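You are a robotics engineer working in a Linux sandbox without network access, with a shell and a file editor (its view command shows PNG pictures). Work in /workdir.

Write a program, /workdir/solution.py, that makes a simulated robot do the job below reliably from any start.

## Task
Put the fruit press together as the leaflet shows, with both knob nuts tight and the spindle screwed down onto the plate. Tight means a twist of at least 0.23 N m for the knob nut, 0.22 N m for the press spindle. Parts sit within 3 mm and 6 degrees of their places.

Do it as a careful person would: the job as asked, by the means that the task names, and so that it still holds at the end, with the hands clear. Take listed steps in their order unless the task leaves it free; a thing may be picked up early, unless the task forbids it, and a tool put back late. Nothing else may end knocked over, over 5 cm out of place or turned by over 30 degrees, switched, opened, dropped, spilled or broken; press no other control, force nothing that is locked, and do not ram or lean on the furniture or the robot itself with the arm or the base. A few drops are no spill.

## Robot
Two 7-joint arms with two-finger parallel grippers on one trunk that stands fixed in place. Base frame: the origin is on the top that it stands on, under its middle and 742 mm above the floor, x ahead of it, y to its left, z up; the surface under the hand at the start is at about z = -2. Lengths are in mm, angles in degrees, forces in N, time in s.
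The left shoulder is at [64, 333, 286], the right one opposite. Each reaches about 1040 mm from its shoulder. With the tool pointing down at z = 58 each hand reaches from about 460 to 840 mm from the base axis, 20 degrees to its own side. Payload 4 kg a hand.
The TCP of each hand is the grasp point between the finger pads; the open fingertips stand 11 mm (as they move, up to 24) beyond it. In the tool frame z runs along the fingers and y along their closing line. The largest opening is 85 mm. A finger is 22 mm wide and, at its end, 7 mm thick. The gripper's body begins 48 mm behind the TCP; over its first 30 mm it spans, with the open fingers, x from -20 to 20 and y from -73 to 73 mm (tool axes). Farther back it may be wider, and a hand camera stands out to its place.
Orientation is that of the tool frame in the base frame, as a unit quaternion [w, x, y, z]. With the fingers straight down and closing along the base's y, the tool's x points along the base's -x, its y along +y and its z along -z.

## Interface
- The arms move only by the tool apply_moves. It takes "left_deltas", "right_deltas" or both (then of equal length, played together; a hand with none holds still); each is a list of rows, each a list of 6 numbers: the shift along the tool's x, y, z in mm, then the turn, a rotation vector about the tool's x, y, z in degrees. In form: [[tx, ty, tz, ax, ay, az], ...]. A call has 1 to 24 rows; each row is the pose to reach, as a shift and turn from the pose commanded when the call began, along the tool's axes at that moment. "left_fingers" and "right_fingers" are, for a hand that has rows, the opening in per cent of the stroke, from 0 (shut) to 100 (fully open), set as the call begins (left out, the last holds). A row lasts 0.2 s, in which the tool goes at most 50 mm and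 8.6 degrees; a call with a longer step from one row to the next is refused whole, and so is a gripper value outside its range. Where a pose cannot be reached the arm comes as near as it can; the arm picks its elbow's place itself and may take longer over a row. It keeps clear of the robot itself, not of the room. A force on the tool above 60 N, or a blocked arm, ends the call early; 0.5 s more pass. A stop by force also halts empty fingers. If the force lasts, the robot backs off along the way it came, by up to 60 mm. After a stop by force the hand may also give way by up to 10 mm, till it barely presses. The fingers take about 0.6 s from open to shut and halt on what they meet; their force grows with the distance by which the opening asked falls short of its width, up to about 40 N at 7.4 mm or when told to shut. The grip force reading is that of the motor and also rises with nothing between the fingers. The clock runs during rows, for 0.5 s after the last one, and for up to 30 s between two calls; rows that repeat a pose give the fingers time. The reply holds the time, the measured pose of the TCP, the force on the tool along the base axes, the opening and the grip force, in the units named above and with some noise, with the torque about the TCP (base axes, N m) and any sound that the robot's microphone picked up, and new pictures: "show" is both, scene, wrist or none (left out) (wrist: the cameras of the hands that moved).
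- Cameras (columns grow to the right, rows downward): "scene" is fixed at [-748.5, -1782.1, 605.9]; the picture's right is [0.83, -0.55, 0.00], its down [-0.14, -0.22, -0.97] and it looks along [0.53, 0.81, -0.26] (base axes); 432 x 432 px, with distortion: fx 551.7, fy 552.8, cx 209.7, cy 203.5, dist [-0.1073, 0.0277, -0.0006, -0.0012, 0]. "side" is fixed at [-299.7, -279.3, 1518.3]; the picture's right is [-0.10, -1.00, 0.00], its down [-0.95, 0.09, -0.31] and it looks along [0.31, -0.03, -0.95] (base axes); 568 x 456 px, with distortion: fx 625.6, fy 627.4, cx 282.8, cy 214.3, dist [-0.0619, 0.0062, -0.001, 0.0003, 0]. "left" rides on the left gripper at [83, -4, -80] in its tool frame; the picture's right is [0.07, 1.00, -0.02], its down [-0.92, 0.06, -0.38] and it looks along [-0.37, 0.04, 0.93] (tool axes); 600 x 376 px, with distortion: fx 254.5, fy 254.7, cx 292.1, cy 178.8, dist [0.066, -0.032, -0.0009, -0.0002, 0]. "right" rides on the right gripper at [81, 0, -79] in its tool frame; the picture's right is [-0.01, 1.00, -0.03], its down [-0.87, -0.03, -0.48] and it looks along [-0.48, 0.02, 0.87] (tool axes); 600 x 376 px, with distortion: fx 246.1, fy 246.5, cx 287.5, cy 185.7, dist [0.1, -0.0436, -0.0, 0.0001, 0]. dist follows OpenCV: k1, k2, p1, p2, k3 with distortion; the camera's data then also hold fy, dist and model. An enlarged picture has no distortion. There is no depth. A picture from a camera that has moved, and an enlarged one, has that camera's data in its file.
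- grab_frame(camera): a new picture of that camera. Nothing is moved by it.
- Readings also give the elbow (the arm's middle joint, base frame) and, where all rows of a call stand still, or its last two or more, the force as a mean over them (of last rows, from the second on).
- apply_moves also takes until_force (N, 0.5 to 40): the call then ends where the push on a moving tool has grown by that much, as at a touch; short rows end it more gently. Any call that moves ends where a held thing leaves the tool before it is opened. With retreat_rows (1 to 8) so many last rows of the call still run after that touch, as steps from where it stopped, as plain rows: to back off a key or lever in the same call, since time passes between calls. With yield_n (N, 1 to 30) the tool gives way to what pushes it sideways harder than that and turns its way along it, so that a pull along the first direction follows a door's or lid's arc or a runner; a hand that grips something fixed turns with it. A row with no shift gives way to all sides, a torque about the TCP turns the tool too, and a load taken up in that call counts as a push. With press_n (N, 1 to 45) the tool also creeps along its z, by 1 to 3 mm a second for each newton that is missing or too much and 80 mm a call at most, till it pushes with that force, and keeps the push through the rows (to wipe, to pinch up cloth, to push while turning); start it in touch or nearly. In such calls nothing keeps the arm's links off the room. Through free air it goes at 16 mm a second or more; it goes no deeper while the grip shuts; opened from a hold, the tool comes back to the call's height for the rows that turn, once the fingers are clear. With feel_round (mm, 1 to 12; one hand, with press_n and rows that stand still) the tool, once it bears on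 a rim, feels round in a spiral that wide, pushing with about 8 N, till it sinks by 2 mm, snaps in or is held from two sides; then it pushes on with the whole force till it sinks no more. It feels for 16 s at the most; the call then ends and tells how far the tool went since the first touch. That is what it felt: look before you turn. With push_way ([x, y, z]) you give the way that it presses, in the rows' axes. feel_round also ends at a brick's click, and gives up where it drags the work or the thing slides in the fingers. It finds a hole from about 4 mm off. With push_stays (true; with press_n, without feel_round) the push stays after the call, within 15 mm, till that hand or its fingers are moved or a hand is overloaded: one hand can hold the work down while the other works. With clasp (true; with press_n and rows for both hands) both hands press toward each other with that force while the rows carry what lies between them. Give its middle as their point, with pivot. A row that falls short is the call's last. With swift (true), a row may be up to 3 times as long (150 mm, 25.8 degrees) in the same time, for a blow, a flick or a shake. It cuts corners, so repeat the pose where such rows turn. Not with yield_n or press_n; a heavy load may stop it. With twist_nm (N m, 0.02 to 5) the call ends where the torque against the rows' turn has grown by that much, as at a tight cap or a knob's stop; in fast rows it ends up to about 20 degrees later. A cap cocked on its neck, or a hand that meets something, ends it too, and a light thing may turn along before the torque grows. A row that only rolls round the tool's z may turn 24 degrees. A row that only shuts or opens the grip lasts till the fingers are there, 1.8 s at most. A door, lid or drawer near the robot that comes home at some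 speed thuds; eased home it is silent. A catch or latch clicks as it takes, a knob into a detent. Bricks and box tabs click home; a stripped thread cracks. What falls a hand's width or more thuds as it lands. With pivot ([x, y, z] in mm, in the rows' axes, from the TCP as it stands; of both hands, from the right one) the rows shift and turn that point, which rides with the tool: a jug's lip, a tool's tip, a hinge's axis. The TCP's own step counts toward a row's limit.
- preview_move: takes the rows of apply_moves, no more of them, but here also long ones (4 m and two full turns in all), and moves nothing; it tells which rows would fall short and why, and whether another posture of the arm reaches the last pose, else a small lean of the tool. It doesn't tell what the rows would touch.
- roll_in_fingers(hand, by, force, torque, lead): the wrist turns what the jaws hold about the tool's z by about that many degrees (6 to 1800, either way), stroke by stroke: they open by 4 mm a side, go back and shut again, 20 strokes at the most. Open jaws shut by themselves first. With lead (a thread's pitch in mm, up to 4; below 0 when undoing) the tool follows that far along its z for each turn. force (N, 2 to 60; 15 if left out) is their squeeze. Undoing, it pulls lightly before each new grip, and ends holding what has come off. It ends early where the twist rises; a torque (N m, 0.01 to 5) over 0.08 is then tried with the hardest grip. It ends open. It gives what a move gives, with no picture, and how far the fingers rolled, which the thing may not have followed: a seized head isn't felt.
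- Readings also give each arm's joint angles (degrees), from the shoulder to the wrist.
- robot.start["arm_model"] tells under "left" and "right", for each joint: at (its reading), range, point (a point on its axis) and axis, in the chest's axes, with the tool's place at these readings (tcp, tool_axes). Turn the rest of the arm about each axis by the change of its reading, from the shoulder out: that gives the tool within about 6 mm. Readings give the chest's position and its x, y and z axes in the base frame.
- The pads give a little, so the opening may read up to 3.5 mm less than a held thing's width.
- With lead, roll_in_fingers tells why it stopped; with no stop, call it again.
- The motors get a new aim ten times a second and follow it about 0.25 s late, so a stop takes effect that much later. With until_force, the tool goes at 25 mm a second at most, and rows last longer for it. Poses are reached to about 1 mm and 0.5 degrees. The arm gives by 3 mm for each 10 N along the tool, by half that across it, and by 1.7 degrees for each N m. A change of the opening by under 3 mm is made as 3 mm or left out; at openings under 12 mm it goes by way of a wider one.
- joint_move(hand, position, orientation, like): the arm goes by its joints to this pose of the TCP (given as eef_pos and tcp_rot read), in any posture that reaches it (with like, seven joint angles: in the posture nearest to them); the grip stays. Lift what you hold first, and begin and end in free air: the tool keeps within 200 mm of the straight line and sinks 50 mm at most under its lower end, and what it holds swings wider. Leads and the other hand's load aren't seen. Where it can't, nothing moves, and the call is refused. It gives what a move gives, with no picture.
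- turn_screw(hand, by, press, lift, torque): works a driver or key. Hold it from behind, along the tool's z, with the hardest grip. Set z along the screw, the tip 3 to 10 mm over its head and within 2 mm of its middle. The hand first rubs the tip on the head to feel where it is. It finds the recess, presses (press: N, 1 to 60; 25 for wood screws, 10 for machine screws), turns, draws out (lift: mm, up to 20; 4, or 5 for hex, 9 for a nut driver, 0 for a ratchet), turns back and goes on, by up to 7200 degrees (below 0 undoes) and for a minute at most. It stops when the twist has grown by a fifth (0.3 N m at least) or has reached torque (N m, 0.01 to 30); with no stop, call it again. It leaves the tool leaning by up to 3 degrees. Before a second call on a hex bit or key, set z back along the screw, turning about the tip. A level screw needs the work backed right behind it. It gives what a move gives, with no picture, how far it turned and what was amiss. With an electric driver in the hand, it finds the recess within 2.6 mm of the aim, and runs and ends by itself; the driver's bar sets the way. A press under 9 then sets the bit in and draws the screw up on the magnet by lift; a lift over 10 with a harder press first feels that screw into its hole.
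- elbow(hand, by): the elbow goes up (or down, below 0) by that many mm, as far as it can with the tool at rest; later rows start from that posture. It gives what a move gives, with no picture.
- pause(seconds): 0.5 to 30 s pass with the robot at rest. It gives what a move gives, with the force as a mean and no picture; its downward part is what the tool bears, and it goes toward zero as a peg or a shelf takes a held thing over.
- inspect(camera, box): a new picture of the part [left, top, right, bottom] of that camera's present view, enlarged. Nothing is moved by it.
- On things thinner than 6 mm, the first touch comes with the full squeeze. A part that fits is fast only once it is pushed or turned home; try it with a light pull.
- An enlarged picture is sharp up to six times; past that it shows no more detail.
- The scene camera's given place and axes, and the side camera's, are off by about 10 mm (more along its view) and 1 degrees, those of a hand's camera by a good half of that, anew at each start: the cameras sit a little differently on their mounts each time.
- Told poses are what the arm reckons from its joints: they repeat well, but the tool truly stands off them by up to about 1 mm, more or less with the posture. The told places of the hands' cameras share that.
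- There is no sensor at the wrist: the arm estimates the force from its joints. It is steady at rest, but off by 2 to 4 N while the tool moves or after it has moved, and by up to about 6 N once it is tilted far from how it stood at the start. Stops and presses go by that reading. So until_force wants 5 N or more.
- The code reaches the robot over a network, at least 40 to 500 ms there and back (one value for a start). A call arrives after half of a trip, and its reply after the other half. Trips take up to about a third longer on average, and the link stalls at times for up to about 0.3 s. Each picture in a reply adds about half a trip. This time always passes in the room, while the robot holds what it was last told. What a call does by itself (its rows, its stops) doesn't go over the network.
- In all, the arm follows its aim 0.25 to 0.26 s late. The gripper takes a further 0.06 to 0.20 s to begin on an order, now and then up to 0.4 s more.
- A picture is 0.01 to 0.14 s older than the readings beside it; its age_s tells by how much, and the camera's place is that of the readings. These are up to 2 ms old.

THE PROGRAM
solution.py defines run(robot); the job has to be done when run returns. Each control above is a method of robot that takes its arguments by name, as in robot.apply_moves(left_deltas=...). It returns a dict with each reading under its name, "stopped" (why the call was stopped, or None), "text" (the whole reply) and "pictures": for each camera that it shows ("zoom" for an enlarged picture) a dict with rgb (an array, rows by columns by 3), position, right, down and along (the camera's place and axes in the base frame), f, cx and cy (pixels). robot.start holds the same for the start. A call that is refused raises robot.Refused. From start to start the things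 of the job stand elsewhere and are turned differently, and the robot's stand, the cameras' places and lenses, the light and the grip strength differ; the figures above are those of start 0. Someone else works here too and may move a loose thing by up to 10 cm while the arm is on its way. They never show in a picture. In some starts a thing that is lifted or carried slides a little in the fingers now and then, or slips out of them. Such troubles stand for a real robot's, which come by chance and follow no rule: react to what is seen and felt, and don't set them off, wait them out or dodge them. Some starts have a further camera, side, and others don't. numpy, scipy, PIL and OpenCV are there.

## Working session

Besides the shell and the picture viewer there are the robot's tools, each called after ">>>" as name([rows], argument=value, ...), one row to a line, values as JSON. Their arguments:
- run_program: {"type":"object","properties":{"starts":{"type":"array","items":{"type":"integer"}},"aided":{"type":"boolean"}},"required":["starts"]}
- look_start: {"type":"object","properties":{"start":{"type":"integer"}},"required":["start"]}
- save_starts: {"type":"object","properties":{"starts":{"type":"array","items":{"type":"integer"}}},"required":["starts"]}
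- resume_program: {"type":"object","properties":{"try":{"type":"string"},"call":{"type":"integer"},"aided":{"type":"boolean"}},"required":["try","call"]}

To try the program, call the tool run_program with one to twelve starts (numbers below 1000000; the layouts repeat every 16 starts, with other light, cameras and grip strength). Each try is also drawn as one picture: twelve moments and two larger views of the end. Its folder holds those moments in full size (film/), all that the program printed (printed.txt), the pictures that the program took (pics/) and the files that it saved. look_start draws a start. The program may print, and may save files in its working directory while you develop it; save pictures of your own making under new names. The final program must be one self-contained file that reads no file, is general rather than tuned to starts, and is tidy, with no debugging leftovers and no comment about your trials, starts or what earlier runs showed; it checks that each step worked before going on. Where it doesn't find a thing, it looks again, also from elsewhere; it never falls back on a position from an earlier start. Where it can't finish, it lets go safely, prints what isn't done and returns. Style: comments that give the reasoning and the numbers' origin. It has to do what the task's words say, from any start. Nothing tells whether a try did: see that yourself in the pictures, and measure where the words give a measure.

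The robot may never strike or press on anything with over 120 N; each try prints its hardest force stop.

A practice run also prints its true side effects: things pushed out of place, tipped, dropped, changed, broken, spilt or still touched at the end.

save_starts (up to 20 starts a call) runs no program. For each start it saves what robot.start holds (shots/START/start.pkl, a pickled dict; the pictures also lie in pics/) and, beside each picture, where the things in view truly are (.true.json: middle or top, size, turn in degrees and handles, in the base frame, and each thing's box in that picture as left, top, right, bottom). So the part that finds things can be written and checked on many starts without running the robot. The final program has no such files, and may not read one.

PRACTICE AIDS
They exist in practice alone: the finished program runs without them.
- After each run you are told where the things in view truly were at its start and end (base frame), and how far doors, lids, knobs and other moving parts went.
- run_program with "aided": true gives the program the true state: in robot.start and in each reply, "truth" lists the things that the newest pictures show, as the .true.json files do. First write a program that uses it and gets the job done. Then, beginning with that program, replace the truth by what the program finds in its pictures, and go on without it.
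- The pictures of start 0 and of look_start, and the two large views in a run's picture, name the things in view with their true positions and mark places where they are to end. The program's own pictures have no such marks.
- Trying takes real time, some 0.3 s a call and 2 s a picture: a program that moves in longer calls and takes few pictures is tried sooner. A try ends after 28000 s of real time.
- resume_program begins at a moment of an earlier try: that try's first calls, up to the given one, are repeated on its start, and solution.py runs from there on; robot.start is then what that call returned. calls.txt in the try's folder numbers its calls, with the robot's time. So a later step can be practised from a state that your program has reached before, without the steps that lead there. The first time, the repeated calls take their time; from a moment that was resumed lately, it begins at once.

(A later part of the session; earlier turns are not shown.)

```bash
cd /workdir && cat src/90_job.py
```

```text
# ------------------------------------------------------------------------------ fitting

# A Place tells which arms may set a thing at a pose. On its way down the thing meets its
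# counterpart `gate` above that pose. A loose counterpart, the `guide`, is looked at again at the
# last moment. The fingers let go `short` above the pose, after a clockwise turn by `stroke`.
# Where nothing leads a thing to the middle of its place, the place is `roomy`.
Place = namedtuple("Place", "arms pose gate guide short stroke roomy", defaults=(0, None, 0, 0, False))
Plan = namedtuple("Plan", "cost arm grip goal")


class Fitter(Bench):
    """Takes things, sets them in and screws them tight."""

    HOVER = 70  # from this far above a grip the camera sees the thing between the fingers
    TOUCH = 12  # N; three times the error of the force reading
    TIGHT = 0.3  # N m; what is asked, and 0.07 for the drift of the reading's zero

    def __init__(self, robot):
        super().__init__(robot)
        self.tried = Counter()

    @staticmethod
    def approach(thing, arm, grip):
        """Grips from much the same side count as one when it comes to trying another."""
        return thing, arm, round((thing.pose @ grip.pose).yaw / 60) % 6

    def plans(self, thing, place, ghosts=()):
        """All ways to take a thing and set it at a place, best first."""
        turns = range(0, 360, 360 // thing.symmetry if thing.symmetry and not place.stroke else 20)
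        plans = []
        for arm in place.arms:
            obstacles, known = self.obstacles(arm, thing), {}

            def setting(pose, opening):
                key = tuple(np.round(np.r_[pose.p, 100 * pose.R[:, 0]]))
                if key not in known:
                    known[key] = self.effort(arm, pose, opening, max(place.gate + 25, self.HOVER), [*obstacles, *ghosts])
                return known[key]
            for grip in thing.grips():
                start = thing.pose @ grip.pose
                taking = (self.effort(arm, start, grip.opening, max(thing.rise + 30, self.HOVER), obstacles) + grip.cost
                          + 4 * self.tried[self.approach(thing, arm, grip)] + 7 * self.arms.index(arm))
                for goal in map(place.pose.spun, turns if taking < np.inf else ()):
                    ends = [goal.raised(place.short).spun(-angle) @ grip.pose.drawn_back(back)
                            for angle in range(0, place.stroke + 1, 20) for back in sorted({0, thing.retreat})]
                    cost = taking + max(setting(end, grip.opening) for end in ends)
                    if cost < np.inf:
                        spin = abs(arm.joints(ends[0])[6] - arm.joints(start)[6])
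                        plans.append(Plan(cost + spin / 200, arm, grip, goal))
        return sorted(plans, key=lambda plan: plan.cost)

    def choose(self, thing, place):
        """The best plan with a clear way to the thing, on to its place and away from there, or None."""
        checked = Counter()
        for plan in self.plans(thing, place):
            side = self.approach(thing, plan.arm, plan.grip)
            checked[side] += 1
            if checked[side] > 2:
                continue
            arm, grip, double = plan.arm, plan.grip, copy(plan.arm)
            start, end = thing.pose @ grip.pose, plan.goal @ grip.pose
            double.imagine(start.raised(thing.rise + 30), grip.width, thing, grip.pose.inverse())
            if (self.accessible(arm, start.raised(self.HOVER), grip.opening)
                    and self.route(double, end.raised(place.gate + 25), grip.width)
                    and self.accessible(arm, end.drawn_back(thing.retreat).raised(self.HOVER), grip.opening)):
                return plan
            self.tried[side] += 1
        return None

    def take(self, thing, plan):
        arm, grip = plan.arm, plan.grip
        self.tried[self.approach(thing, arm, grip)] += 1
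        self.travel(arm, (thing.pose @ grip.pose).raised(self.HOVER), grip.opening)
        for reach, height in ((8, 38), (3, 0)):
            if not self.confirm(arm, thing, reach):
                thing.lost = True
                raise Trouble(f"the {thing.name} has to be looked for")
            arm.go((thing.pose @ grip.pose).raised(height), 5, until_force=self.TOUCH)
        arm.trim(thing.pose @ grip.pose, 0.8)
        arm.shut(thing, grip)
        arm.load, arm.grip, arm.hold, thing.stood = thing, grip, arm.pose.inverse() @ thing.pose, thing.pose
        arm.go(arm.aim.raised(thing.rise + 30), 10)
        self.confirm_hold(arm)

    def skim(self, arm, goal):
        """Carries the load toward a goal as far as it can stay low over the table."""
        for angles in np.linspace(arm.joints(goal), arm.angles, 20):
            over = arm.links(angles)[2]
            stop = Pose((*over.p[:2], arm.aim.p[2]), arm.aim.R).spun(over.yaw - arm.aim.yaw)
            if apart(stop.p, arm.aim.p) < 60:
                break
            if arm.strain(stop) < np.inf and self.gaps(arm, stop, arm.opening, self.obstacles(arm)).min() > 35:
                double = copy(arm)
                double.imagine(stop, arm.opening, arm.load, arm.hold)
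                if self.route(arm, stop, arm.opening, low=True) and self.route(double, goal, arm.opening):
                    self.travel(arm, stop, low=True)
                    break

    def put(self, arm, place):
        """Sets the load in and lets go. If it catches on a rim, it is lifted and tried again,
        first as it is then seen, next a little to each side, and most of all along the line of sight."""
        thing, guide = arm.load, place.guide or Thing(Pose())
        seat = guide.pose.inverse() @ place.pose

        def above(height):
            return (guide.pose @ seat).raised(height) @ arm.hold.inverse()
        if thing.tumbles:
            self.skim(arm, above(place.gate + 25))
        self.travel(arm, above(place.gate + 25))
        self.confirm_hold(arm)
        for along, across in ((0, 0), (0, 0), (1.3, 0), (-1.3, 0), (0, 1), (0, -1), (2.6, 0), (-2.6, 0)):
            if isinstance(thing, Stave) and arm.opening < arm.grip.width - 2.5:  # the pads account for 1 mm
                self.lay_down(arm)
                raise Trouble("the stave had slid till it hung by its bevel")
            arm.go(above(place.gate + 4), 6)
            if place.guide:
                self.confirm(arm, guide)
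            self.confirm_hold(arm)
            arm.trim(above(place.gate + 4).shifted(thing.play * turn(z=arm.aim.yaw) @ (along, across, 0)))
            if (self.catch if place.stroke else self.sink)(arm, place._replace(pose=guide.pose @ seat)):
                self.release(arm, arm.grip.opening, thing.retreat)
                thing.pose = upright((*(guide.pose @ seat).p[:2], thing.pose.p[2] if place.stroke else
                                      (guide.pose @ seat).p[2]), thing.pose.yaw)
                return
        raise Trouble(f"the {thing.name} doesn't go in")

    def sink(self, arm, place):
        """Lowers the load till it bears on something; True if that is as deep as it should be."""
        def height():
            return arm.load.pose.p[2] - place.pose.p[2] - place.short
        arm.follow(arm.way(arm.aim.raised(-height() - 5), 3), until_force=self.TOUCH)
        if height() < arm.load.slack:
            self.confirm_hold(arm)  # it might have stayed on the rim while the fingers slid on
        if height() >= arm.load.slack:
            return False
        if place.roomy:  # the arm gives sideways as it bears down
            arm.trim(place.pose.raised(height() + 1) @ arm.hold.inverse())
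        return True

    def catch(self, arm, place):
        """Drops a thread into its lead-in and turns it under a light push; True if it then
        holds against a pull."""
        thing, start = arm.load, arm.aim
        push = dict(press_n=8, push_way=(-arm.aim.R[2]).tolist())
        arm.follow([arm.aim] * int(5 + 3 * place.gate), **push)
        axis, step = Pose(place.pose.p), 20 if start.lean > 179.9 else 8
        turns = [axis.spun(-angle) @ axis.inverse() for angle in np.linspace(0, place.stroke, 2 + place.stroke // step)]
        arm.follow([about @ arm.aim for about in turns[1:]], **push)
        # The push has left the robot's aim about 3 mm too deep, so 8 mm up pull with some 15 N.
        depth = arm.pose.p[2]
        arm.follow([arm.aim.raised(z) for z in (2, 4, 6, 8, 8, 8)])
        if arm.pose.p[2] < depth + 2:
            return True
        arm.go(turns[-1] @ start, 4)
        arm.follow([about @ start for about in turns[::-1]])
        return False

    def release(self, arm, opening, back=0):
        """Opens the fingers and lifts them off; from under a leaning thing they are first drawn back."""
        arm.load = None
        arm.set_fingers(opening)
        if back:
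            arm.go(arm.aim.drawn_back(back), 5)
        arm.go(arm.aim.raised(self.HOVER), 12)

    def stopovers(self, thing):
        """Places to set a thing down meanwhile. A stave stands only in the rack. The table is
        known to be bare only between the parts of the kit and right beside the thing."""
        if isinstance(thing, (Stave, Spindle)):
            seats = [other.stood for other in self.things if type(other) is type(thing)
                     and self.vacant(other.stood.p, *(t for t in self.things if type(t) is not type(thing)))]
            return [Place(self.arms, seat.spun(angle), thing.rise - 10)
                    for seat in [thing.pose] * (not thing.lost) + seats for angle in (0, 180)]
        grid = np.vstack([self.between[::4], *[upright((*thing.pose.p[:2], self.table), angle)([(25, 0, 0), (50, 0, 0)])
                                               for angle in range(0, 360, 30)]])
        options = []
        for yaw in range(0, 360 // thing.symmetry, 30) if thing.symmetry else [0]:
            cover = grid[:, None] + upright((0, 0, 0), yaw)(np.vstack([thing.rims() * (k, k, 0) for k in (0, 0.5, 1)])[::2])
            room = np.min([other.distance(cover).min(1) for other in self.obstacles(self.arms[0], thing)], axis=0)
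            worth = np.minimum(room, 40) - np.abs(np.linalg.norm(grid - self.arms[0].foot, axis=1) - 420) / 10
            free = room > 8
            while free.any():
                best = np.flatnonzero(free)[worth[free].argmax()]
                options.append((worth[best], upright(grid[best], yaw)))
                free &= apart(grid, grid[best]) > 60
        return [Place(self.arms, pose) for _, pose in sorted(options, key=lambda option: -option[0])]

    def detour(self, thing, place):
        """The first stopover by way of which a thing can get to a place, or None."""
        double, within_grasp = copy(thing), self.plans(thing, Place(self.arms, thing.pose))
        for stopover in self.stopovers(thing) if within_grasp else ():
            double.pose = stopover.pose
            if self.choose(double, place) and self.choose(thing, stopover):
                return stopover
        return None

    def carry(self, thing, place):
        """Brings a thing to a place, by way of a stopover if no grip suits both ends."""
        self.stand_up(thing)
        plan = self.choose(thing, place)
        stopover = not plan and self.detour(thing, place)
        if stopover:
            self.carry(thing, stopover)
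            plan = self.choose(thing, place)
        if not plan:
            raise Trouble(f"no grip on the {thing.name} suits its place")
        self.take(thing, plan)
        self.put(plan.arm, place._replace(pose=plan.goal))
        return plan.arm

    def stand_up(self, thing):
        for _ in range(5):
            if not thing.fallen:
                return
            self.tip_up(thing)
            self.refind(thing)
        raise Trouble(f"the {thing.name} doesn't come to stand upright")

    def tip_up(self, thing):
        """Turns a fallen thing onto its next face. The hand can't lean far enough to lay it down on
        that, so all but a stave are let go aslant."""
        fallen, thing.lost = thing.fallen, True
        lean = thing.rolled(thing.rests[fallen.roll]) @ thing.rolled(fallen.roll).inverse()
        places = self.stopovers(thing if isinstance(thing, Stave) else fallen)
        for feasible, place in product((self.choose, self.detour), places):
            fallen.pose = fallen.pose.spun(0 if fallen.symmetry else 50)  # a round one may be tipped any way
            if feasible(fallen, place._replace(pose=place.pose @ lean)):
                self.carry(fallen, place._replace(pose=place.pose @ lean))
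                thing.pose = place.pose
                return
        raise Trouble(f"no grip would stand the {thing.name} up")

    def lay_down(self, arm):
        """Stands the load on the bare table, with room to sink onto its side."""
        thing = arm.load
        foot = Pose(thing.rolled(90).p * (1, 1, 0) + 40 * UP, turn(y=10)) @ arm.hold.inverse()
        poses = [place.pose @ foot for place in self.stopovers(Fallen(thing, 90))]
        self.travel(arm, self.handiest(arm, poses, arm.opening, touched=[thing]))
        self.let_go()
        thing.lost = True

    def arrived(self, thing, pose):
        """Whether a thing is at a pose already. A lost one is looked for there, then all round."""
        last = (thing.fallen or thing).pose
        if thing.lost and apart(last.p, pose.p) < 15:
            thing.pose = upright(pose.p, last.yaw)
            arm, poses = self.lookouts(pose.p + thing.height * UP, 260)
            self.travel(arm, poses[0], STROKE)
            thing.lost = not self.confirm(arm, thing, 4)
        if thing.lost:
            thing.pose = upright((*last.p[:2], thing.stood.p[2]), last.yaw)
            self.refind(thing)
        return apart(thing.pose.p, pose.p) < 15

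    def install(self, thing, place):
        """Brings a thing to its place, unless it is already there, and sees that it sits there."""
        if not self.arrived(thing, place.pose) and not self.confirm(self.carry(thing, place), thing, 4):
            thing.lost = True
            raise Trouble(f"the {thing.name} isn't seen in its place")

    def tighten(self, thing, seat):
        """Screws a caught thread down to the height `seat` in half turns, and tight."""
        arm, pitch, idle = self.arms[0], thing.PITCH * self.scale, []
        grip = min(thing.grips(), key=lambda grip: (grip.cost, abs(grip.pose.yaw)))
        azimuth = bearing(thing.pose.p - arm.foot)
        for stroke in range(30):
            # Each stroke ends with the camera a quarter turn clockwise from the arm's plane.
            angle = 150 + wrap(thing.pose.yaw - azimuth - 60, 180) if thing.symmetry or stroke else 180
            thing.pose = upright(thing.pose.p, azimuth - 90 + angle)
            # A stop comes 0.25 s late, so the last stretch is turned slowly. Rolling makes the
            # elbow drift, and only rolling back at the same rate undoes that.
            step = 22.5 if thing.pose.p[2] - pitch * angle / 360 > seat + 1.5 else 5
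< truncated lines 273-389 >
...rn Place(self.arms, pose, Stave.TENON * self.scale, self.ring)

    def set_ring(self):
        place = self.on_axis(Press.FLOOR, Press.RIM - Press.FLOOR, roomy=True)
        self.install(self.ring, place._replace(arms=self.arms))  # the pan has play enough for either arm

    def sort_staves(self, first):
        """Shares the staves that are left out to the free slots so that the wrists have the
        easiest time. One that no grip suits as yet waits for its neighbours to go, and a fallen
        one for room in the rack."""
        staves, places = self.staves[first:], [self.slot(angle) for angle in self.SLOTS[first:]]
        ghosts = [Stave(place.pose, self.scale) for place in places]
        costs = [[1000 - 100 * number if stave.fallen else
                  min([plan.cost for plan in self.plans(stave, place, ghosts[:number])], default=500 - 20 * number)
                  for stave in staves] for number, place in enumerate(places)]
        self.staves[first:] = [staves[index] for index in linear_sum_assignment(costs)[1]]

    def set_stave(self, number):
        place = self.slot(self.SLOTS[number])
        if not self.arrived(self.staves[number], place.pose):
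            self.sort_staves(number)
        self.install(self.staves[number], place)

    def handiest(self, arm, poses, opening, dislikes=0.0, touched=None):
        """The one of these poses that the arm takes most easily from where it is."""
        obstacles = self.obstacles(arm, *(touched or [self.hoop, *self.staves]))
        costs = np.array([self.effort(arm, pose, opening, 0, obstacles) for pose in poses]) + dislikes
        if min(costs) == np.inf:
            raise Trouble("the hand has no room over the press")
        return poses[np.argmin([cost if cost == np.inf else cost + abs(arm.joints(pose)[6] - arm.angles[6]) / 50
                                for cost, pose in zip(costs, poses)])]

    def overlook(self, point, distance):
        """Brings the main arm's camera straight above a point."""
        arm = self.arms[0]
        self.travel(arm, self.handiest(arm, [arm.facing(point, distance, yaw) for yaw in range(0, 360, 15)], STROKE), STROKE)

    def set_hoop(self):
        """The inner finger meets the staves' tops when the hoop has only just passed their
        bevels, so it is let go there."""
        seat = self.ring.at(z=self.SHOULDERS)
        if not self.arrived(self.hoop, seat):
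            self.carry(self.hoop, Place(self.arms, seat, (Stave.TOP - Stave.SHOULDER) * self.scale, short=25 * self.scale))
        self.true_basket(1.0)

    def true_basket(self, first_leeway):
        """The hoop is a push fit, and the loose staves let it tip. So its highest side is pressed
        down, harder if need be, and hoop and ring are brought to the middle, by turns."""
        arm, hoop, ring = self.arms[0], self.hoop, self.ring
        seat, force, wipe, pinch = self.press.at(z=Press.FLOOR + self.SHOULDERS), 24, False, False
        ring.filled, slots = True, [Ring.SLOTS * self.scale * heading(angle) for angle in self.SLOTS]
        # Of the 3 mm that are allowed; a stave's top may be off by twice as much as its middle.
        for leeway, lean in np.linspace((first_leeway, 2.5), (2.0, 5.0), 18):
            self.see_basket(arm, seat)
            height, slope = hoop.pose.p[2] - seat.p[2], -hoop.radius * hoop.pose.R[:2, 2]
            middle = upright((*ring.pose.p[:2], seat.p[2]), ring.pose.yaw)
            astray, adrift = apart(hoop.pose.p, middle.p), max(apart(middle(slot), seat(slot)) for slot in slots)
            if height + np.linalg.norm(slope) > 2.5:
                self.press_hoop(arm, middle, bearing(slope), force)
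                force = min(force + 6, 40)
            elif height - np.linalg.norm(slope) < -3:
                self.pinch_basket(arm, middle, bearing(slope), rock=4)
            elif max(adrift, 0.72 * astray, apart(hoop.pose.p, seat.p) - 0.4) < leeway:
                top, plumb = self.leaning_stave(arm)
                if apart(top, plumb) < lean:
                    return
                side = bearing(top - middle.p)
                pinch = not pinch and abs(wrap(side - middle.yaw, 180)) < 70  # the posts leave no room for it
                if pinch:
                    self.pinch_basket(arm, middle, side)
                else:
                    self.wipe_stave(arm, top, plumb)
            elif 0.72 * astray < leeway:  # ring and hoop share what is left between them
                self.centre_basket(arm, seat.shifted((middle.p - hoop.pose.p) * (0.3, 0.3, 0)))
            else:
                wipe = not wipe and astray < 3.8 * self.scale  # beyond that, it hangs over the shoulders
                if wipe:
                    self.wipe_hoop(arm, middle)
                else:
                    self.pinch_basket(arm, middle, bearing(middle.p - hoop.pose.p))
        raise Trouble("the hoop doesn't settle on the staves' shoulders")

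    def see_basket(self, arm, seat):
        """The hoop's tilt takes views from all round, and so does what shows of the ring."""
        self.overlook(seat.p, 270)
        self.hoop.pose, stances = seat, [arm.aim.shifted(55 * heading(seat.yaw + a)) for a in (0, 120, 240)]
        guesses = [(*(aside * heading(a))[:2], z, *(tip * heading(a + 90))) for z in (-3, 8, 19)
                   for aside, tip, a in [(0, 0, 0), *product([6], (2, 12), self.SLOTS)]]
        pose, seen = self.measure(arm, self.hoop, (3, 3, 6, 5, 5, 0), 6, seat, np.array(guesses), stances)
        if seen < self.SEEN:
            raise Trouble("the hoop isn't seen round the staves")
        self.hoop.pose, self.ring.pose = pose, self.press.at(z=Press.FLOOR)
        self.ring.pose, seen = self.measure(arm, self.ring, (2, 2, 0.3, 0, 0, 2), 5, stances=stances[::-1])
        if seen < 0.75 * self.SEEN:  # much of it lies in deep shade
            raise Trouble("the ring isn't seen under the staves")

    def leaning_stave(self, arm):
        """The top of the stave that leans most, and where it would be if that stood plumb."""
        tops, leans = [], np.array([(0, 0, 0, 0, outward, 0) for outward in (0, -2, -4, 2)])
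        for stave, angle in zip(self.staves, self.SLOTS):
            stave.pose = self.slot(angle).pose
            pose, seen = self.measure(arm, stave, (0.3, 0.3, 0.5, 1.5, 1.5, 1.5), 5, guesses=leans)
            tops.append([p(stave.height * UP) for p in (pose if seen > self.SEEN else stave.pose, stave.pose)])
        return max(tops, key=lambda pair: apart(*pair))

    @contextmanager
    def touching(self, arm, poses, opening, dislikes=0.0):
        """Holds the fingertips just over the handiest of these poses, gives that pose, and
        afterwards lifts them straight off."""
        touch = self.handiest(arm, poses, opening, dislikes)
        self.travel(arm, touch.raised(50), opening)
        arm.go(touch.raised(10), 12)
        yield touch
        for _ in range(2):  # the first time, the rows count from an aim that is still too deep
            arm.follow(arm.way(Pose((*arm.pose.p[:2], touch.p[2] + 50), touch.R), 10))

    def astride(self, arm, side):
        """Touching the hoop's rim, astride the stave that is nearest to a side."""
        hoop, opening, poses, dislikes = self.hoop, 34 * self.scale + 5, [], []
        for slot, half in product(self.ring.pose.yaw + np.array(self.SLOTS), (0, 180)):
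            # From 53 outward, the fingertips cover the rim and miss the corners of the next staves.
            rim = hoop.pose(hoop.pose.R.T @ heading(slot) * (53, 53, 0) * self.scale + hoop.height * UP)
            poses.append(Pose(rim + 11 * heading(slot) + fingertip(opening) * UP, hand_axes(slot + half)))
            dislikes.append(abs(wrap(slot - side)))
        return self.touching(arm, poses, opening, dislikes)

    def press_hoop(self, arm, middle, side, force):
        """The fingertips draw the hoop to the middle on the way down, or its far side would miss the shoulders."""
        with self.astride(arm, side) as touch:
            drop = touch.p[2] - fingertip(arm.opening) - self.hoop.height - middle.p[2]
            drawn = touch.shifted((middle.p - self.hoop.pose.p) * (1, 1, 0) * np.clip(drop / 10, 0, 1))
            corners = [arm.aim, touch.raised(-1), drawn.raised(-2 - max(drop, 0) / 3),
                       drawn.raised(-drop - 0.3 * force)]  # the arm gives by 0.3 mm a newton
            arm.follow([pose for a, b in zip(corners, corners[1:]) for pose in arm.way(b, 2.5, a)], until_force=force)

    @staticmethod
    def wipe(arm, touch, way, force):
        """Bears down, and then along a way. Friction holds the hand back, so the aim is moved on
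        by what is still missing."""
        arm.go(touch.raised(2), 12)
        arm.follow([arm.aim] * 6, press_n=force)
        for _ in range(5):
            miss = (touch.p + way - arm.pose.p) * (1, 1, 0)
            if np.linalg.norm(miss) < 0.5:
                break
            arm.follow([arm.aim.shifted(share * miss) for share in (0.2, 0.4, 0.6, 0.8, 0.8)], press_n=force)

    def wipe_hoop(self, arm, middle):
        """Holds down the side that stands out and wipes it inward, 1 mm further for the staves' play."""
        way = (middle.p - self.hoop.pose.p) * (1, 1, 0)
        with self.astride(arm, bearing(-way)) as touch:
            self.wipe(arm, touch, way + unit(way), 15)

    def wipe_stave(self, arm, top, plumb):
        """The hoop's friction may keep a stave aslant, so the shut fingers wipe its top into place."""
        poses = [Pose(top - slanted(fingertip(0), yaw, tilt), hand_axes(yaw, tilt))
                 for yaw, tilt in product(range(0, 360, 15), (0, -15, 15))]
        with self.touching(arm, poses, 0, [180 - pose.lean for pose in poses]) as touch:
            self.wipe(arm, touch, (plumb - top) * (1, 1, 0), 15)

    def pinch_basket(self, arm, middle, side, rock=0):
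        """Pinching a stave against the hoop stands both upright in the hand's middle.
        Rocking it outward in its slot lifts the hoop's far side over the shoulders."""
        slots = [(slot, half) for slot in self.SLOTS if slot % 180 != 90 for half in (90, -90)]  # not at the posts
        grips = [self.hoop.pinch(55.1 * heading(slot) + 6 * UP, slot + half, 0, 14.2, 26) for slot, half in slots]
        goal = self.handiest(arm, [middle @ grip.pose for grip in grips], grips[0].opening,
                             [abs(wrap(middle.yaw + slot - side)) for slot, _ in slots])
        self.travel(arm, goal.raised(self.HOVER), grips[0].opening)
        arm.go(goal, 5, until_force=self.TOUCH)
        arm.trim(goal)
        arm.set_fingers(0)
        if rock:
            tenon = self.slot(bearing(goal.p - middle.p) - middle.yaw).pose.raised(Stave.TENON * self.scale)
            arm.follow([tenon @ Pose(R=turn(y=rock * share)) @ tenon.inverse() @ arm.aim
                        for share in np.minimum(np.r_[1:8, 7:-1:-1, 0] / 4, 1)])
        self.release(arm, grips[0].opening)

    def centre_basket(self, arm, seat):
        """The ring has more play in the pan than is allowed, so it is slid to the middle by its tab.
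        Where the leaflet leaves no room for that, a stave pulls it along, further by its play."""
        ring, way = self.ring, (seat.p - self.ring.pose.p) * (1, 1, 0)
        grips = [ring.pinch((94, 0, 13), yaw, tilt, 22, 14) for yaw in (0, 180) for tilt in range(-20, 21, 5)]
        try:
            goal = self.handiest(arm, [ring.pose @ grip.pose for grip in grips], grips[0].opening,
                                 [grip.cost for grip in grips], [ring])
        except Trouble:
            self.pinch_basket(arm, seat.shifted(Stave.play * unit(way)), bearing(way))
            return
        self.travel(arm, goal.raised(self.HOVER), grips[0].opening)
        arm.go(goal, 5, until_force=self.TOUCH)
        arm.trim(goal)
        arm.shut(ring, grips[0])
        middle = arm.pose.inverse()(ring.pose.p)
        goal = upright(ring.pose.p + way, seat.yaw) @ ring.pose.inverse() @ arm.pose
        for _ in range(6):  # joints and ring stick, so the aim is moved on by what is still missing
            if max(apart(goal.p, arm.pose.p), apart(goal(middle), arm.pose(middle))) < 0.3:
                break
            skew = turn_vector(goal.R @ arm.pose.R.T)[2]
            arm.follow([arm.aim.shifted(0.7 * (goal.p - arm.pose.p)).spun(0.7 * skew)] * 2)
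        self.release(arm, grips[0].opening)

    def set_plate(self):
        """The plate has play in the basket, so it is set again until it is under the spindle."""
        arm, place = self.arms[0], self.on_axis(Press.FLOOR + Ring.TOP, Stave.TOP - Stave.TENON, roomy=True)
        for leeway in np.linspace(1.0, 2.0, 5):
            if self.arrived(self.plate, place.pose):
                self.plate.pose = Pose((*self.plate.pose.p[:2], place.pose.p[2]))
                self.true_basket(1.6)  # it may have brushed the staves
                seen = self.pinpoint(self.plate, partial(arm.facing, place.pose.p, 300))
                if seen and apart(self.plate.pose.p, place.pose.p) < leeway:
                    return
            self.carry(self.plate, place)
        raise Trouble("the plate doesn't stay in the basket's middle")

    def set_beam(self):
        self.install(self.beam, self.on_axis(Press.SHOULDER, Press.STUD - Press.SHOULDER))

    def screw(self, thing, mouth, seat):
        """Starts a thread at its mouth, unless it is already there, and runs it down to a seat."""
        lead_in = thing.LEAD_IN * self.scale
        if not self.arrived(thing, mouth.raised(-lead_in)):
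            self.carry(thing, Place(self.arms[:1], mouth.raised(-lead_in), lead_in, stroke=180))
        self.tighten(thing, seat.p[2])

    def set_nut(self, number):
        nut, mouth = self.nuts[number], self.studs[number].pose
        if not self.arrived(nut, mouth.raised(-Nut.LEAD_IN)):
            self.examine(nut)
        self.screw(nut, mouth, self.press.at(z=Press.SHOULDER + Beam.TOP))

    def set_spindle(self):
        self.screw(self.spindle, self.press.at(z=Press.SHOULDER + Beam.BUSH),
                   self.press.at(z=Press.FLOOR + Ring.TOP + Plate.TOP))

    def work(self, name, step, tries=6):
        """Tries a step until it has worked; False if it never does."""
        for number in range(tries):
            try:
                if number:
                    self.back_off()
                step()
                return True
            except Exception as trouble:  # whatever it is, the hands must still be brought clear in the end
                print(f"Trouble with {name}: {trouble}")
        return False


def run(robot):
    job = Job(robot)
    steps = job.steps()
    while steps and job.work(*steps[0]):
        del steps[0]
    if not job.work("clearing the hands", job.back_off, 1):
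        job.work("letting go", job.let_go, 1)
    print("Not done: " + ", ".join(name for name, _ in steps) if steps else "The press is put together and tight.")
```

```bash
cd /workdir && cat src/80_bench.py
```

```text
# ------------------------------------------------------------------------------ the bench

class Bench:
    """What stands where, how to see it, and how to get a hand there."""

    SEEN = 0.42  # chance edges support up to a third of an outline, its own ones over half
    CLUTTER = 135  # the height of the funnel, the tallest thing that isn't part of the job

    def __init__(self, robot):
        self.robot = robot
        self.arms = [Arm(robot, "left"), Arm(robot, "right")]
        self.things, self.clutter = [], KDTree(np.empty((0, 2)))  # what is known, and where else something stands
        self.table, self.scale = 0.0, 1.0

    # Finding things

    def sweep(self, azimuths, spins, nod=True):
        """Views all round from one lookout for each arm. Nodding gives them other slants."""
        turning = {arm: -arm.side if arm.angles[6] > 0 else arm.side for arm in azimuths}
        for arm, azimuth in azimuths.items():
            arm.swing(arm.station(azimuth, spins[0] * turning[arm]))
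        shots = []
        for spin in spins:
            for shape in ((), (380, 400, -20), (240, 370, 25), ()) if nod and spin == 0 else ((),):
                shots.append(look_from({arm: arm.station(azimuth, spin * turning[arm], *shape)
                                        for arm, azimuth in azimuths.items()}))
        return shots

    def survey(self):
        """Looks over the table, calibrates both cameras and finds the scale and the press."""
        self.things = [Pole(Pose())]
        left, right = sorted(self.arms, key=lambda arm: arm.name)
        for arm in self.arms:
            arm.unpark()
        look_from({arm: arm.aim.raised(max(0, 330 - arm.pose.p[2])) for arm in self.arms})
        spins = (140, 70, 0, -70, -140)
        shots = self.sweep({right: 0, left: -55}, spins) + self.sweep({left: 0, right: 55}, spins)
        for arm in self.arms:
            arm.calibrate([shot[arm] for shot in shots])
        views = [view for shot in shots for view in shot.values()]
        press = Press(Chart(views, (0, -650), (750, 650)).seek(Press.pattern, -4, 0.96, range(0, 360, 3))[0][1], 0.96)
        # The arm next to the press does most of the work, and the kit lies all round it.
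        self.arms.sort(key=lambda arm: np.linalg.norm(press.pose.p - arm.foot))
        main, helper = self.arms
        helper.swing(helper.station(0, -helper.side * helper.angles[6]))
        helper.park()
        views += [shot[main] for shot in self.sweep({main: 55 * main.side}, (100, 0, -100), nod=False)]
        self.chart = Chart(views, (-160, -950), (900, 950))
        self.gauge(views)
        self.press = self.find(Press)

    def gauge(self, views):
        """The table's height and the kit's scale, from the white ring, which shows best."""
        disc = np.vstack([arc(0 * UP, 74, BRIGHT, count=80), arc(0 * UP, 41, DARK, count=50)])
        _, top, scale = max(((*self.chart.seek(disc, z, scale, [0])[0], scale) for z in np.arange(9.0, 36, 4)
                             for scale in np.arange(0.88, 1.09, 0.025)), key=lambda found: found[0])
        _, pose = self.chart.seek(Ring.pattern, top.p[2] - Ring.TOP * scale, scale, range(0, 360, 6))[0]
        near = sorted((view for view in views if view.contains(view.project(pose.p), 20)),
                      key=lambda view: np.linalg.norm(view.eye.p - pose.p))[:14]
        x, _ = settle(lambda x, view: moved(Ring.face, pose @ upright(x[:3], x[3]), scale + x[4]),
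                      near, (3, 3, 3, 3, 0.02), 8, 0.6)
        self.table, self.scale = pose.p[2] + x[2], scale + x[4]

    def vacant(self, points, *without):
        """Whether points are away from the middles of all things known so far."""
        return np.all([apart(points, thing.pose.p) > 28 for thing in self.things if thing not in without], axis=0)

    def find(self, kind, where=None, lift=0.0):
        """Adds the best match of a kind in the survey."""
        yaws = np.arange(0, 360 / kind.symmetry, 3) if kind.symmetry else [0]
        _, pose = self.chart.seek(kind.pattern, self.table + lift * self.scale, self.scale, yaws, 1, where or self.vacant)[0]
        self.things.append(kind(pose, self.scale))
        return self.things[-1]

    def find_leaflet(self):
        """It stands behind the press and faces it, and it has a size of its own."""
        def behind(points):
            p = self.press.pose.inverse()(points)
            return (np.abs(p[..., 0] - 300) < 110) & (np.abs(p[..., 1]) < 250)
        yaws = self.press.pose.yaw + np.arange(-24, 25, 2)
        _, pose, size = max(((*self.chart.seek(Leaflet.pattern, self.table, size, yaws, 1, behind)[0], size)
                             for size in (0.93, 0.96, 0.99, 1.02)), key=lambda found: found[0])
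        self.things.append(Leaflet(pose, size))

    def map_table(self):
        """Notes the table's part between the things of the kit, its inner part, and the clutter:
        all that is neither known nor seen to be bare, such as the crate and the funnel."""
        cells, cell = self.chart.points(self.table)[::4, ::4], 4 * Chart.CELL

        def shrunk(area, by):
            return cell * distance_transform_edt(area) > by

        def beside(things):
            return np.any([Thing.distance(thing, cells) < 30 for thing in things], axis=0)
        kit = [thing for thing in self.things if not isinstance(thing, (Pole, Leaflet))]
        between = Delaunay([thing.pose.p[:2] for thing in kit]).find_simplex(cells[..., :2]) >= 0
        # Floor and lawn may look bare too, but at most thin bridges join them to the table.
        patches = label(shrunk(self.chart.bare(self.table)[::4, ::4] | between | beside(kit), 24))[0]
        table = patches == np.bincount(patches[between]).argmax()
        table = shrunk(~shrunk(~table, 24 + 30) | ~shrunk(~beside(self.obstacles(self.arms[0])), 30), 30)  # shadows close up
        self.between, self.inner, self.clutter = cells[between], cells[shrunk(table, 145)], KDTree(cells[~table, :2])

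    def visible(self, arm, view, thing):
        """The samples of a thing's outline that neither the fingers nor other things hide."""
        eye = view.eye.p
        outline = moved(thing.outline(thing.pose.inverse()(eye) / thing.scale), thing.pose, thing.scale)
        sight, spheres = outline[:, :3] - eye, finger_spheres(round(arm.opening))
        centres = view.tool(spheres[:, :3]) - eye
        share = np.clip(sight @ centres.T / (sight ** 2).sum(1, keepdims=True), 0, 1)
        shown = (np.linalg.norm(share[..., None] * sight[:, None] - centres, axis=-1) > spheres[:, 3]).all(1)
        along = outline[:, None, :3] - unit(sight)[:, None] * np.arange(4, 170, 4)[:, None]
        for other in self.things:
            if not (other is thing or other.lost or other.fallen) and other.distance(thing.pose.p) < 200:
                hit = (other.distance(along, solid_below=False) < -0.5) & (along[..., 2] < eye[2])
                shown &= ~hit.any(1)
        return outline[shown & view.contains(view.project(outline[:, :3]), 4)]

    def measure(self, arm, thing, spread, reach, frame=None, guesses=np.zeros((1, 6)), stances=(None,), fine=0.3):
        """Fits a thing's outline to a close picture, or to one from each of the hand's `stances`.
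        Returns its pose and the share that is seen.

        The fit starts from each of the `guesses` and has the leeway `spread`, both in mm and
        degrees along and about the axes of `frame`."""
        frame, sights, fits = frame or thing.pose, {}, [(thing.pose, 0.0)]

        def change(x):
            return frame @ Pose(x[:3], turn(*x[3:])) @ frame.inverse()
        for stance in stances:
            if stance:
                arm.go(stance, 25)
            view = arm.zoom(np.vstack([(change(guess) @ thing.pose)(thing.rims()) for guess in guesses]), reach + 3)
            sights[view] = self.visible(arm, view, thing)
        for guess in guesses if min(map(len, sights.values())) >= 15 else ():
            x, supports = settle(lambda x, view: moved(sights[view], change(guess + x)), list(sights), spread, reach, fine)
            shares = [weakest(view, moved(sights[view], change(guess + x)), support)
                      for view, support in zip(sights, supports)]
            fits.append((change(guess + x) @ thing.pose, np.mean(shares)))
        return max(fits, key=lambda fit: fit[1])

    def confirm(self, arm, thing, reach=3.0):
        """Updates a standing thing's pose from a close picture; False if it isn't there."""
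        spread = (reach / 2, reach / 2, 0.5, 0, 0, reach / 2 if thing.symmetry else 0)
        pose, seen = self.measure(arm, thing, spread, reach)
        if seen > self.SEEN:
            thing.pose = pose
        return seen > self.SEEN

    @staticmethod
    def recognise(nut, views):
        """Updates where and how a nut lies; False if no view shows it well. Its lobes call for
        twice the usual tolerance, under which chance edges support up to half of the outline."""
        fits = [([0], None, nut.pose)]
        for roll, yaw in [(0, 0), (180, 0), *product([90], range(0, 360, 20))]:
            form, pose = nut.lying(roll), upright(nut.pose.p, yaw)
            for reach in (18, 8, 3):  # its outline changes as it turns
                sights = {view: form.outline(pose.inverse()(view.eye.p) / nut.scale) for view in views}
                x, supports = settle(lambda x, view: moved(sights[view], pose @ upright(x[:3], x[3]), nut.scale),
                                     views, (reach, reach, 0.5, 6), reach, 0.6)
                pose = pose @ upright(x[:3], x[3])
            shares = [weakest(view, moved(sights[view], pose), support) for view, support in zip(views, supports)]
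            fits.append((shares, form, pose))
        _, form, pose = max(fits, key=lambda fit: sum(fit[0]) * (max(fit[0]) > 0.65))
        if form:
            nut.found(pose, form.roll)
        return bool(form)

    def examine(self, nut):
        """Only from aslant does an overturned nut differ from an upright one."""
        (arm, poses), views = self.lookouts(nut.pose.p, 200, 45), []
        for pose in poses:
            self.travel(arm, pose, STROKE)
            views.append(arm.zoom(nut.pose(nut.rims()), 15))
        if not self.recognise(nut, views):
            nut.lost = True
            raise Trouble("the knob nut has to be looked for")

    def confirm_hold(self, arm):
        """Updates where the load sits in the fingers.

        One picture tells little about distance, so a small shift is put down to sliding
        downward and swinging. A larger one is believed only if it fits clearly better, and
        then the distance has to be taken from the load's size in the picture after all."""
        thing, pads = arm.load, upright(arm.pose((0, 0, fingertip(arm.opening) - 10)), arm.pose.yaw)
        pose, seen = self.measure(arm, thing, (0.25, 1, 2, thing.sag, thing.swivel, 0.5), 4, pads)
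        for enough, least, downs, swings in ((0.8, 0.5, (0, 5, 10), (0, -3, 3)),
                                             (0.6, 0.65, range(0, 21, 5), range(-20, 21, 4))):
            if seen < enough:
                slides = np.array([(x, 0, -down, 0, swing, 0) for x, down, swing in product((0, -4, 4), downs, swings)])
                slid, better = self.measure(arm, thing, (1, 1, 2, thing.sag, Thing.swivel, 0.5), 4, pads, slides)
                if better > max(least, seen + 0.1 + 0.01 * min(np.linalg.norm(slid.p - pose.p), 10)):
                    pose, seen = slid, better
        if seen > self.SEEN:
            shift, thing.pose = (pose @ thing.pose.inverse())(pads.p) - pads.p, pose
            if np.linalg.norm(shift) > 1:
                thing.pose, _ = self.measure(arm, thing, (4, 1, 4, thing.sag, thing.swivel, 0.5), 2, pads, fine=0.08)
            arm.hold = arm.pose.inverse() @ thing.pose

    def pinpoint(self, thing, stance):
        """Updates a round thing's place from two opposite sides, so that what is left of the
        camera's error cancels; False if it isn't seen. stance(yaw) gives the hand's pose."""
        arm = self.arms[0]
        costs = np.array([self.effort(arm, stance(yaw), STROKE, 0, self.obstacles(arm)) for yaw in range(0, 360, 15)])
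        costs = costs[:12] + costs[12:]
        if costs.min() == np.inf:
            raise Trouble(f"the hand can't look at the {thing.name} from two sides")
        sights = {}
        for pose, sign in sorted(((stance(15 * costs.argmin() + 90 + 90 * sign), sign) for sign in (-1, 1)),
                                 key=lambda side: abs(arm.joints(side[0])[6] - arm.angles[6])):
            self.travel(arm, pose, STROKE)
            view = arm.zoom(thing.pose(thing.rims()), 10)
            sights[view] = self.visible(arm, view, thing), sign
        if min(len(outline) for outline, _ in sights.values()) < 15:
            return False

        def fit(guess):
            def trace(x, view):
                outline, sign = sights[view]
                return moved(outline, Pose(guess + x[:3] + sign * np.r_[x[3:], 0]))
            x, supports = settle(trace, list(sights), (2, 2, 4, 0.4, 0.4), 5)
            shares = [weakest(view, trace(x, view), support) for view, support in zip(sights, supports)]
            return guess + x[:3], np.mean(shares)
        shift, seen = max((fit(z * UP) for z in (0, -5, 5)), key=lambda found: found[1])
        if seen > self.SEEN:
            thing.pose = thing.pose.shifted(shift)
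        return seen > self.SEEN

    def lookouts(self, point, distance=360, slant=0, arms=None):
        """The first of the arms that can look down on a point, with the easiest pose for that near
        a slant, and the easiest on another side."""
        def cost(yaw, angle):
            pose = arm.facing(point, distance, yaw, angle)
            sight = np.linspace(pose(arm.eye), point, 12)[:-3]
            hidden = any(other.distance(sight, solid_below=False).min() < 12 for other in obstacles)
            return self.effort(arm, pose, STROKE, 0, obstacles) + abs(abs(angle) - slant) / 5 + 6 * hidden
        for arm in arms or self.arms:
            obstacles, poses = self.obstacles(arm), []
            sides = [min((cost(yaw, angle), yaw, angle) for angle in range(-45, 31, 15)) for yaw in range(0, 360, 20)]
            for pose in [arm.facing(point, distance, *side) for effort, *side in sorted(sides) if effort < np.inf]:
                wanted = not poses or len(poses) == 1 and abs(wrap(pose.yaw - poses[0].yaw)) > 75
                if wanted and self.accessible(arm, pose, STROKE):
                    poses.append(pose)
            if poses:
                return arm, poses
        raise Trouble("neither hand can get to where it would have to look from")

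    def clearance(self, points, *without):
        """How far it is to the next thing from 5 mm above these points."""
        others = self.obstacles(self.arms[0], *without)
        return np.min([other.distance(points + 5 * UP, solid_below=False) for other in others], axis=0)

    def spot(self, arm, thing, chart):
        """Searches a chart for a thing, standing or lying, and checks the best matches in close pictures."""
        last, matches, fits = thing.pose, [], []
        for roll in (0, *thing.rests):
            form = thing.lying(roll) if roll else thing
            yaws = np.arange(0, 360 / form.symmetry, 4) if form.symmetry else [0]
            matches += [(*match, form, roll) for match in chart.seek(form.pattern, self.table, self.scale, yaws, 2,
                                                                     lambda points: self.clearance(points, thing) > 3)]
        for score, pose, form, roll in matches:
            if score > max(0.1, 0.7 * max(match[0] for match in matches)):
                form.pose = pose
                pose, seen = self.measure(arm, form, (4, 4, 0.5, 0, 0, 4 * bool(form.symmetry)), 8)
                if seen > (0.55 if roll else self.SEEN):  # any corner supports half of a silhouette
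                    fits.append((seen, pose, roll))
        thing.pose = last
        if fits:
            thing.found(*max(fits, key=lambda fit: fit[0])[1:])

    def spot_holder(self, arm, thing, chart):
        """The same for a thing in a holder, which may have moved with all that stands in it."""
        for holder in self.things:
            if isinstance(holder, (Rack, Block)) and holder.distance(thing.pose.p) < 0:
                group = {other: other.pose for other in self.things if holder.distance(other.pose.p) < 0}
                origin = Pose(holder.pose.p).inverse()
                pattern = np.vstack([moved(member.pattern[member.pattern[:, 2] * member.scale <= member.height],
                                           origin @ member.pose, member.scale) for member in group])
                matches = chart.seek(pattern, self.table, 1.0, range(-48, 49, 4), 2,
                                     lambda points: self.clearance(points, *group) > 30)
                for pose in [origin.inverse()] + [pose for score, pose in matches if score > 0.1]:
                    for member, old in group.items():
                        member.pose = pose @ origin @ old
                    if self.confirm(arm, thing, 8):
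                        thing.found(thing.pose, 0)
                        return
                for member, old in group.items():
                    member.pose = old

    def spot_nut(self, arm, nut, chart):
        """The same for a nut, which may lie on the board or the beam as well."""
        def resting(points):
            return np.abs(np.minimum(points[..., 2] + 5 - self.table, self.clearance(points, nut)) - 5) < 2
        last = nut.pose
        for floor in (0, Press.BOARD, Press.SHOULDER + Beam.TOP):
            for score, nut.pose in chart.seek(Nut.pattern, self.table + floor * self.scale, self.scale, [0], 3, resting):
                if score > 0.15 and self.recognise(nut, [arm.zoom(nut.pose.p + nut.height / 2 * UP, 35)]):
                    self.examine(nut)
                    return
        nut.pose = last

    def refind(self, thing):
        """Looks for a thing from above its last place, then from above the rest of the table."""
        point, left, thing.lost, thing.fallen = thing.pose.p, self.inner, True, None
        while len(left):
            arm, poses = self.lookouts(point, arms=sorted(self.arms, key=lambda arm: arm.parked))
            for pose in poses:
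                self.travel(arm, pose, STROKE)
                chart = Chart([arm.look()], point - 330, point + 330)
                for spot in (self.spot_nut,) if isinstance(thing, Nut) else (self.spot_holder, self.spot):
                    spot(arm, thing, chart)
                    if not thing.lost:
                        return
            left = left[apart(left, point) > 190]  # what the two pictures show between them, past the fingers
            point = min(left, key=lambda cell: apart(cell, thing.pose.p), default=None)
        raise Trouble(f"the {thing.name} is nowhere to be seen")

    # Keeping clear

    def obstacles(self, arm, *without):
        robot = [(Column if other.name == arm.name else ParkedArm)(Pose(other.foot)) for other in self.arms]
        forms = [thing.fallen or thing for thing in self.things]
        return [form for form in forms if form not in (arm.load, *without)] + robot

    def gaps(self, arm, pose, opening, obstacles):
        """How far hand, forearm and load would be from each obstacle, and last from the table."""
        centres, radii = arm.spheres(pose, opening)
        low = centres[:, 2] - radii
        gaps = []
        for thing in obstacles:
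            near = (low < thing.pose.p[2] + thing.height + 40) & (apart(centres, thing.pose.p) < radii + thing.radius + 40)
            gaps.append((thing.distance(centres[near]) - radii[near]).min() if near.any() else 40)
        return np.minimum(gaps + [low.min() - self.table], 40)

    def intrusion(self, arm, pose, opening):
        """How deep the arm or its load would dip into the space where clutter may stand."""
        centres, radii = arm.spheres(pose, opening)
        depths = self.table + self.CLUTTER - (centres[:, 2] - radii)
        return depths[self.clutter.query(centres[:, :2], distance_upper_bound=60)[0] < radii + 8].max(initial=0)

    def effort(self, arm, pose, opening, rise, obstacles):
        """How awkward it is to come down on a pose from `rise` above; infinite if impossible."""
        strain = max(arm.strain(pose), arm.strain(pose.raised(rise)))
        if strain == np.inf or pose.lean < 115:  # a hand that is nearly level brings the arm down among the things
            return np.inf
        gaps = self.gaps(arm, pose, opening, obstacles)
        if gaps.min() < 1:
            return np.inf
        return strain + (20 / gaps[:-1] - 0.5).sum() + self.intrusion(arm, pose, opening) / 15

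    def route(self, arm, goal, opening, low=False):
        """The two corners of the lowest clear way up, across and down to a goal, or None."""
        obstacles = self.obstacles(arm)

        def lifted(pose, height, pull, veer):
            """The pose at that height, drawn toward the lookout circle till the arm can hold it.
            Veering toward the circle's front takes it past the other arm."""
            home = arm.station((1 - veer) * bearing(pose.p - arm.foot), z=pose.p[2]).p - pose.p
            for share in np.linspace(pull, 1, 20):
                higher = pose.shifted(share * home).raised(max(0, height - pose.p[2]))
                if arm.strain(higher) < max(2.5, arm.strain(pose) + 0.1):
                    break
            return higher

        def room(poses, opening):
            if not all(map(arm.reaches, poses)):
                return -np.inf
            return min(self.gaps(arm, pose, opening, obstacles).min() for pose in poses)

        # The swing across is less exact than the straight legs, so it keeps 25 mm off if it can.
        hang = -(arm.aim.R @ arm.hold.p)[2] if arm.load else 24
        ends = np.minimum([room([arm.aim], arm.opening), room([goal], opening)], 20) - 1
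        best, least = None, np.inf
        for veer, pull, height in product((0, 1), (0, 0.5, 1, 0.2), (40, 70) if low else range(self.CLUTTER + 35, 351, 30)):
            first, last = (lifted(pose, self.table + height + hang, pull, veer) for pose in (arm.aim, goal))
            if not (arm.reaches(first) and arm.reaches(last)):
                continue
            a, b = arm.joints(first) + arm.angles - arm.joints(arm.aim), arm.joints(last)
            across = [arm.links(q)[2] for q in np.linspace(a, b, 2 + int(np.abs((b - a) * (3, 3, 3, 3, 1, 1, 1)).max() / 6))]
            if low and any(self.intrusion(arm, pose, opening) for pose in across):
                continue
            gaps = np.array([room(arm.way(first, 20), arm.opening), room(arm.way(goal, 20, last), opening),
                             room(across, min(arm.opening, opening))])
            if (gaps > np.minimum([*ends, max(ends.min(), 2)], (0, 0, 8))).all():
                lack = np.maximum(np.r_[ends, 25] - gaps, 0).sum()
                if lack < least - 2:
                    best, least = (first, last), lack
            if least < 2:
                break
        return best

    def accessible(self, arm, pose, opening):
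        """Whether the empty hand has a clear way between its home and a pose."""
        double = copy(arm)
        double.imagine(arm.home, opening)
        return bool(self.route(double, pose, opening))

    def travel(self, arm, goal, opening=None, low=False):
        """Parks the other arm and takes a hand to a goal in free air, if need be by way of its home."""
        for other in self.arms:
            if other is not arm and not other.parked:
                self.travel(other, other.home)
                other.park()
        arm.unpark()
        route = partial(self.route, arm, goal, arm.opening if opening is None else opening, low)
        corners = route()
        if not corners and goal is not arm.home:
            self.travel(arm, arm.home)
            corners = route()
        if not corners:
            raise Trouble(f"the {arm.name} hand has no clear way")
        if np.linalg.norm(corners[0].p - arm.aim.p) > 1:
            arm.go(corners[0], 30)
        if opening is not None and opening < arm.opening - 5:
            arm.set_fingers(opening)
        arm.swing(corners[1])
        arm.go(goal, 14, opening=opening)  # slow enough for a force stop to end under 120 N
```

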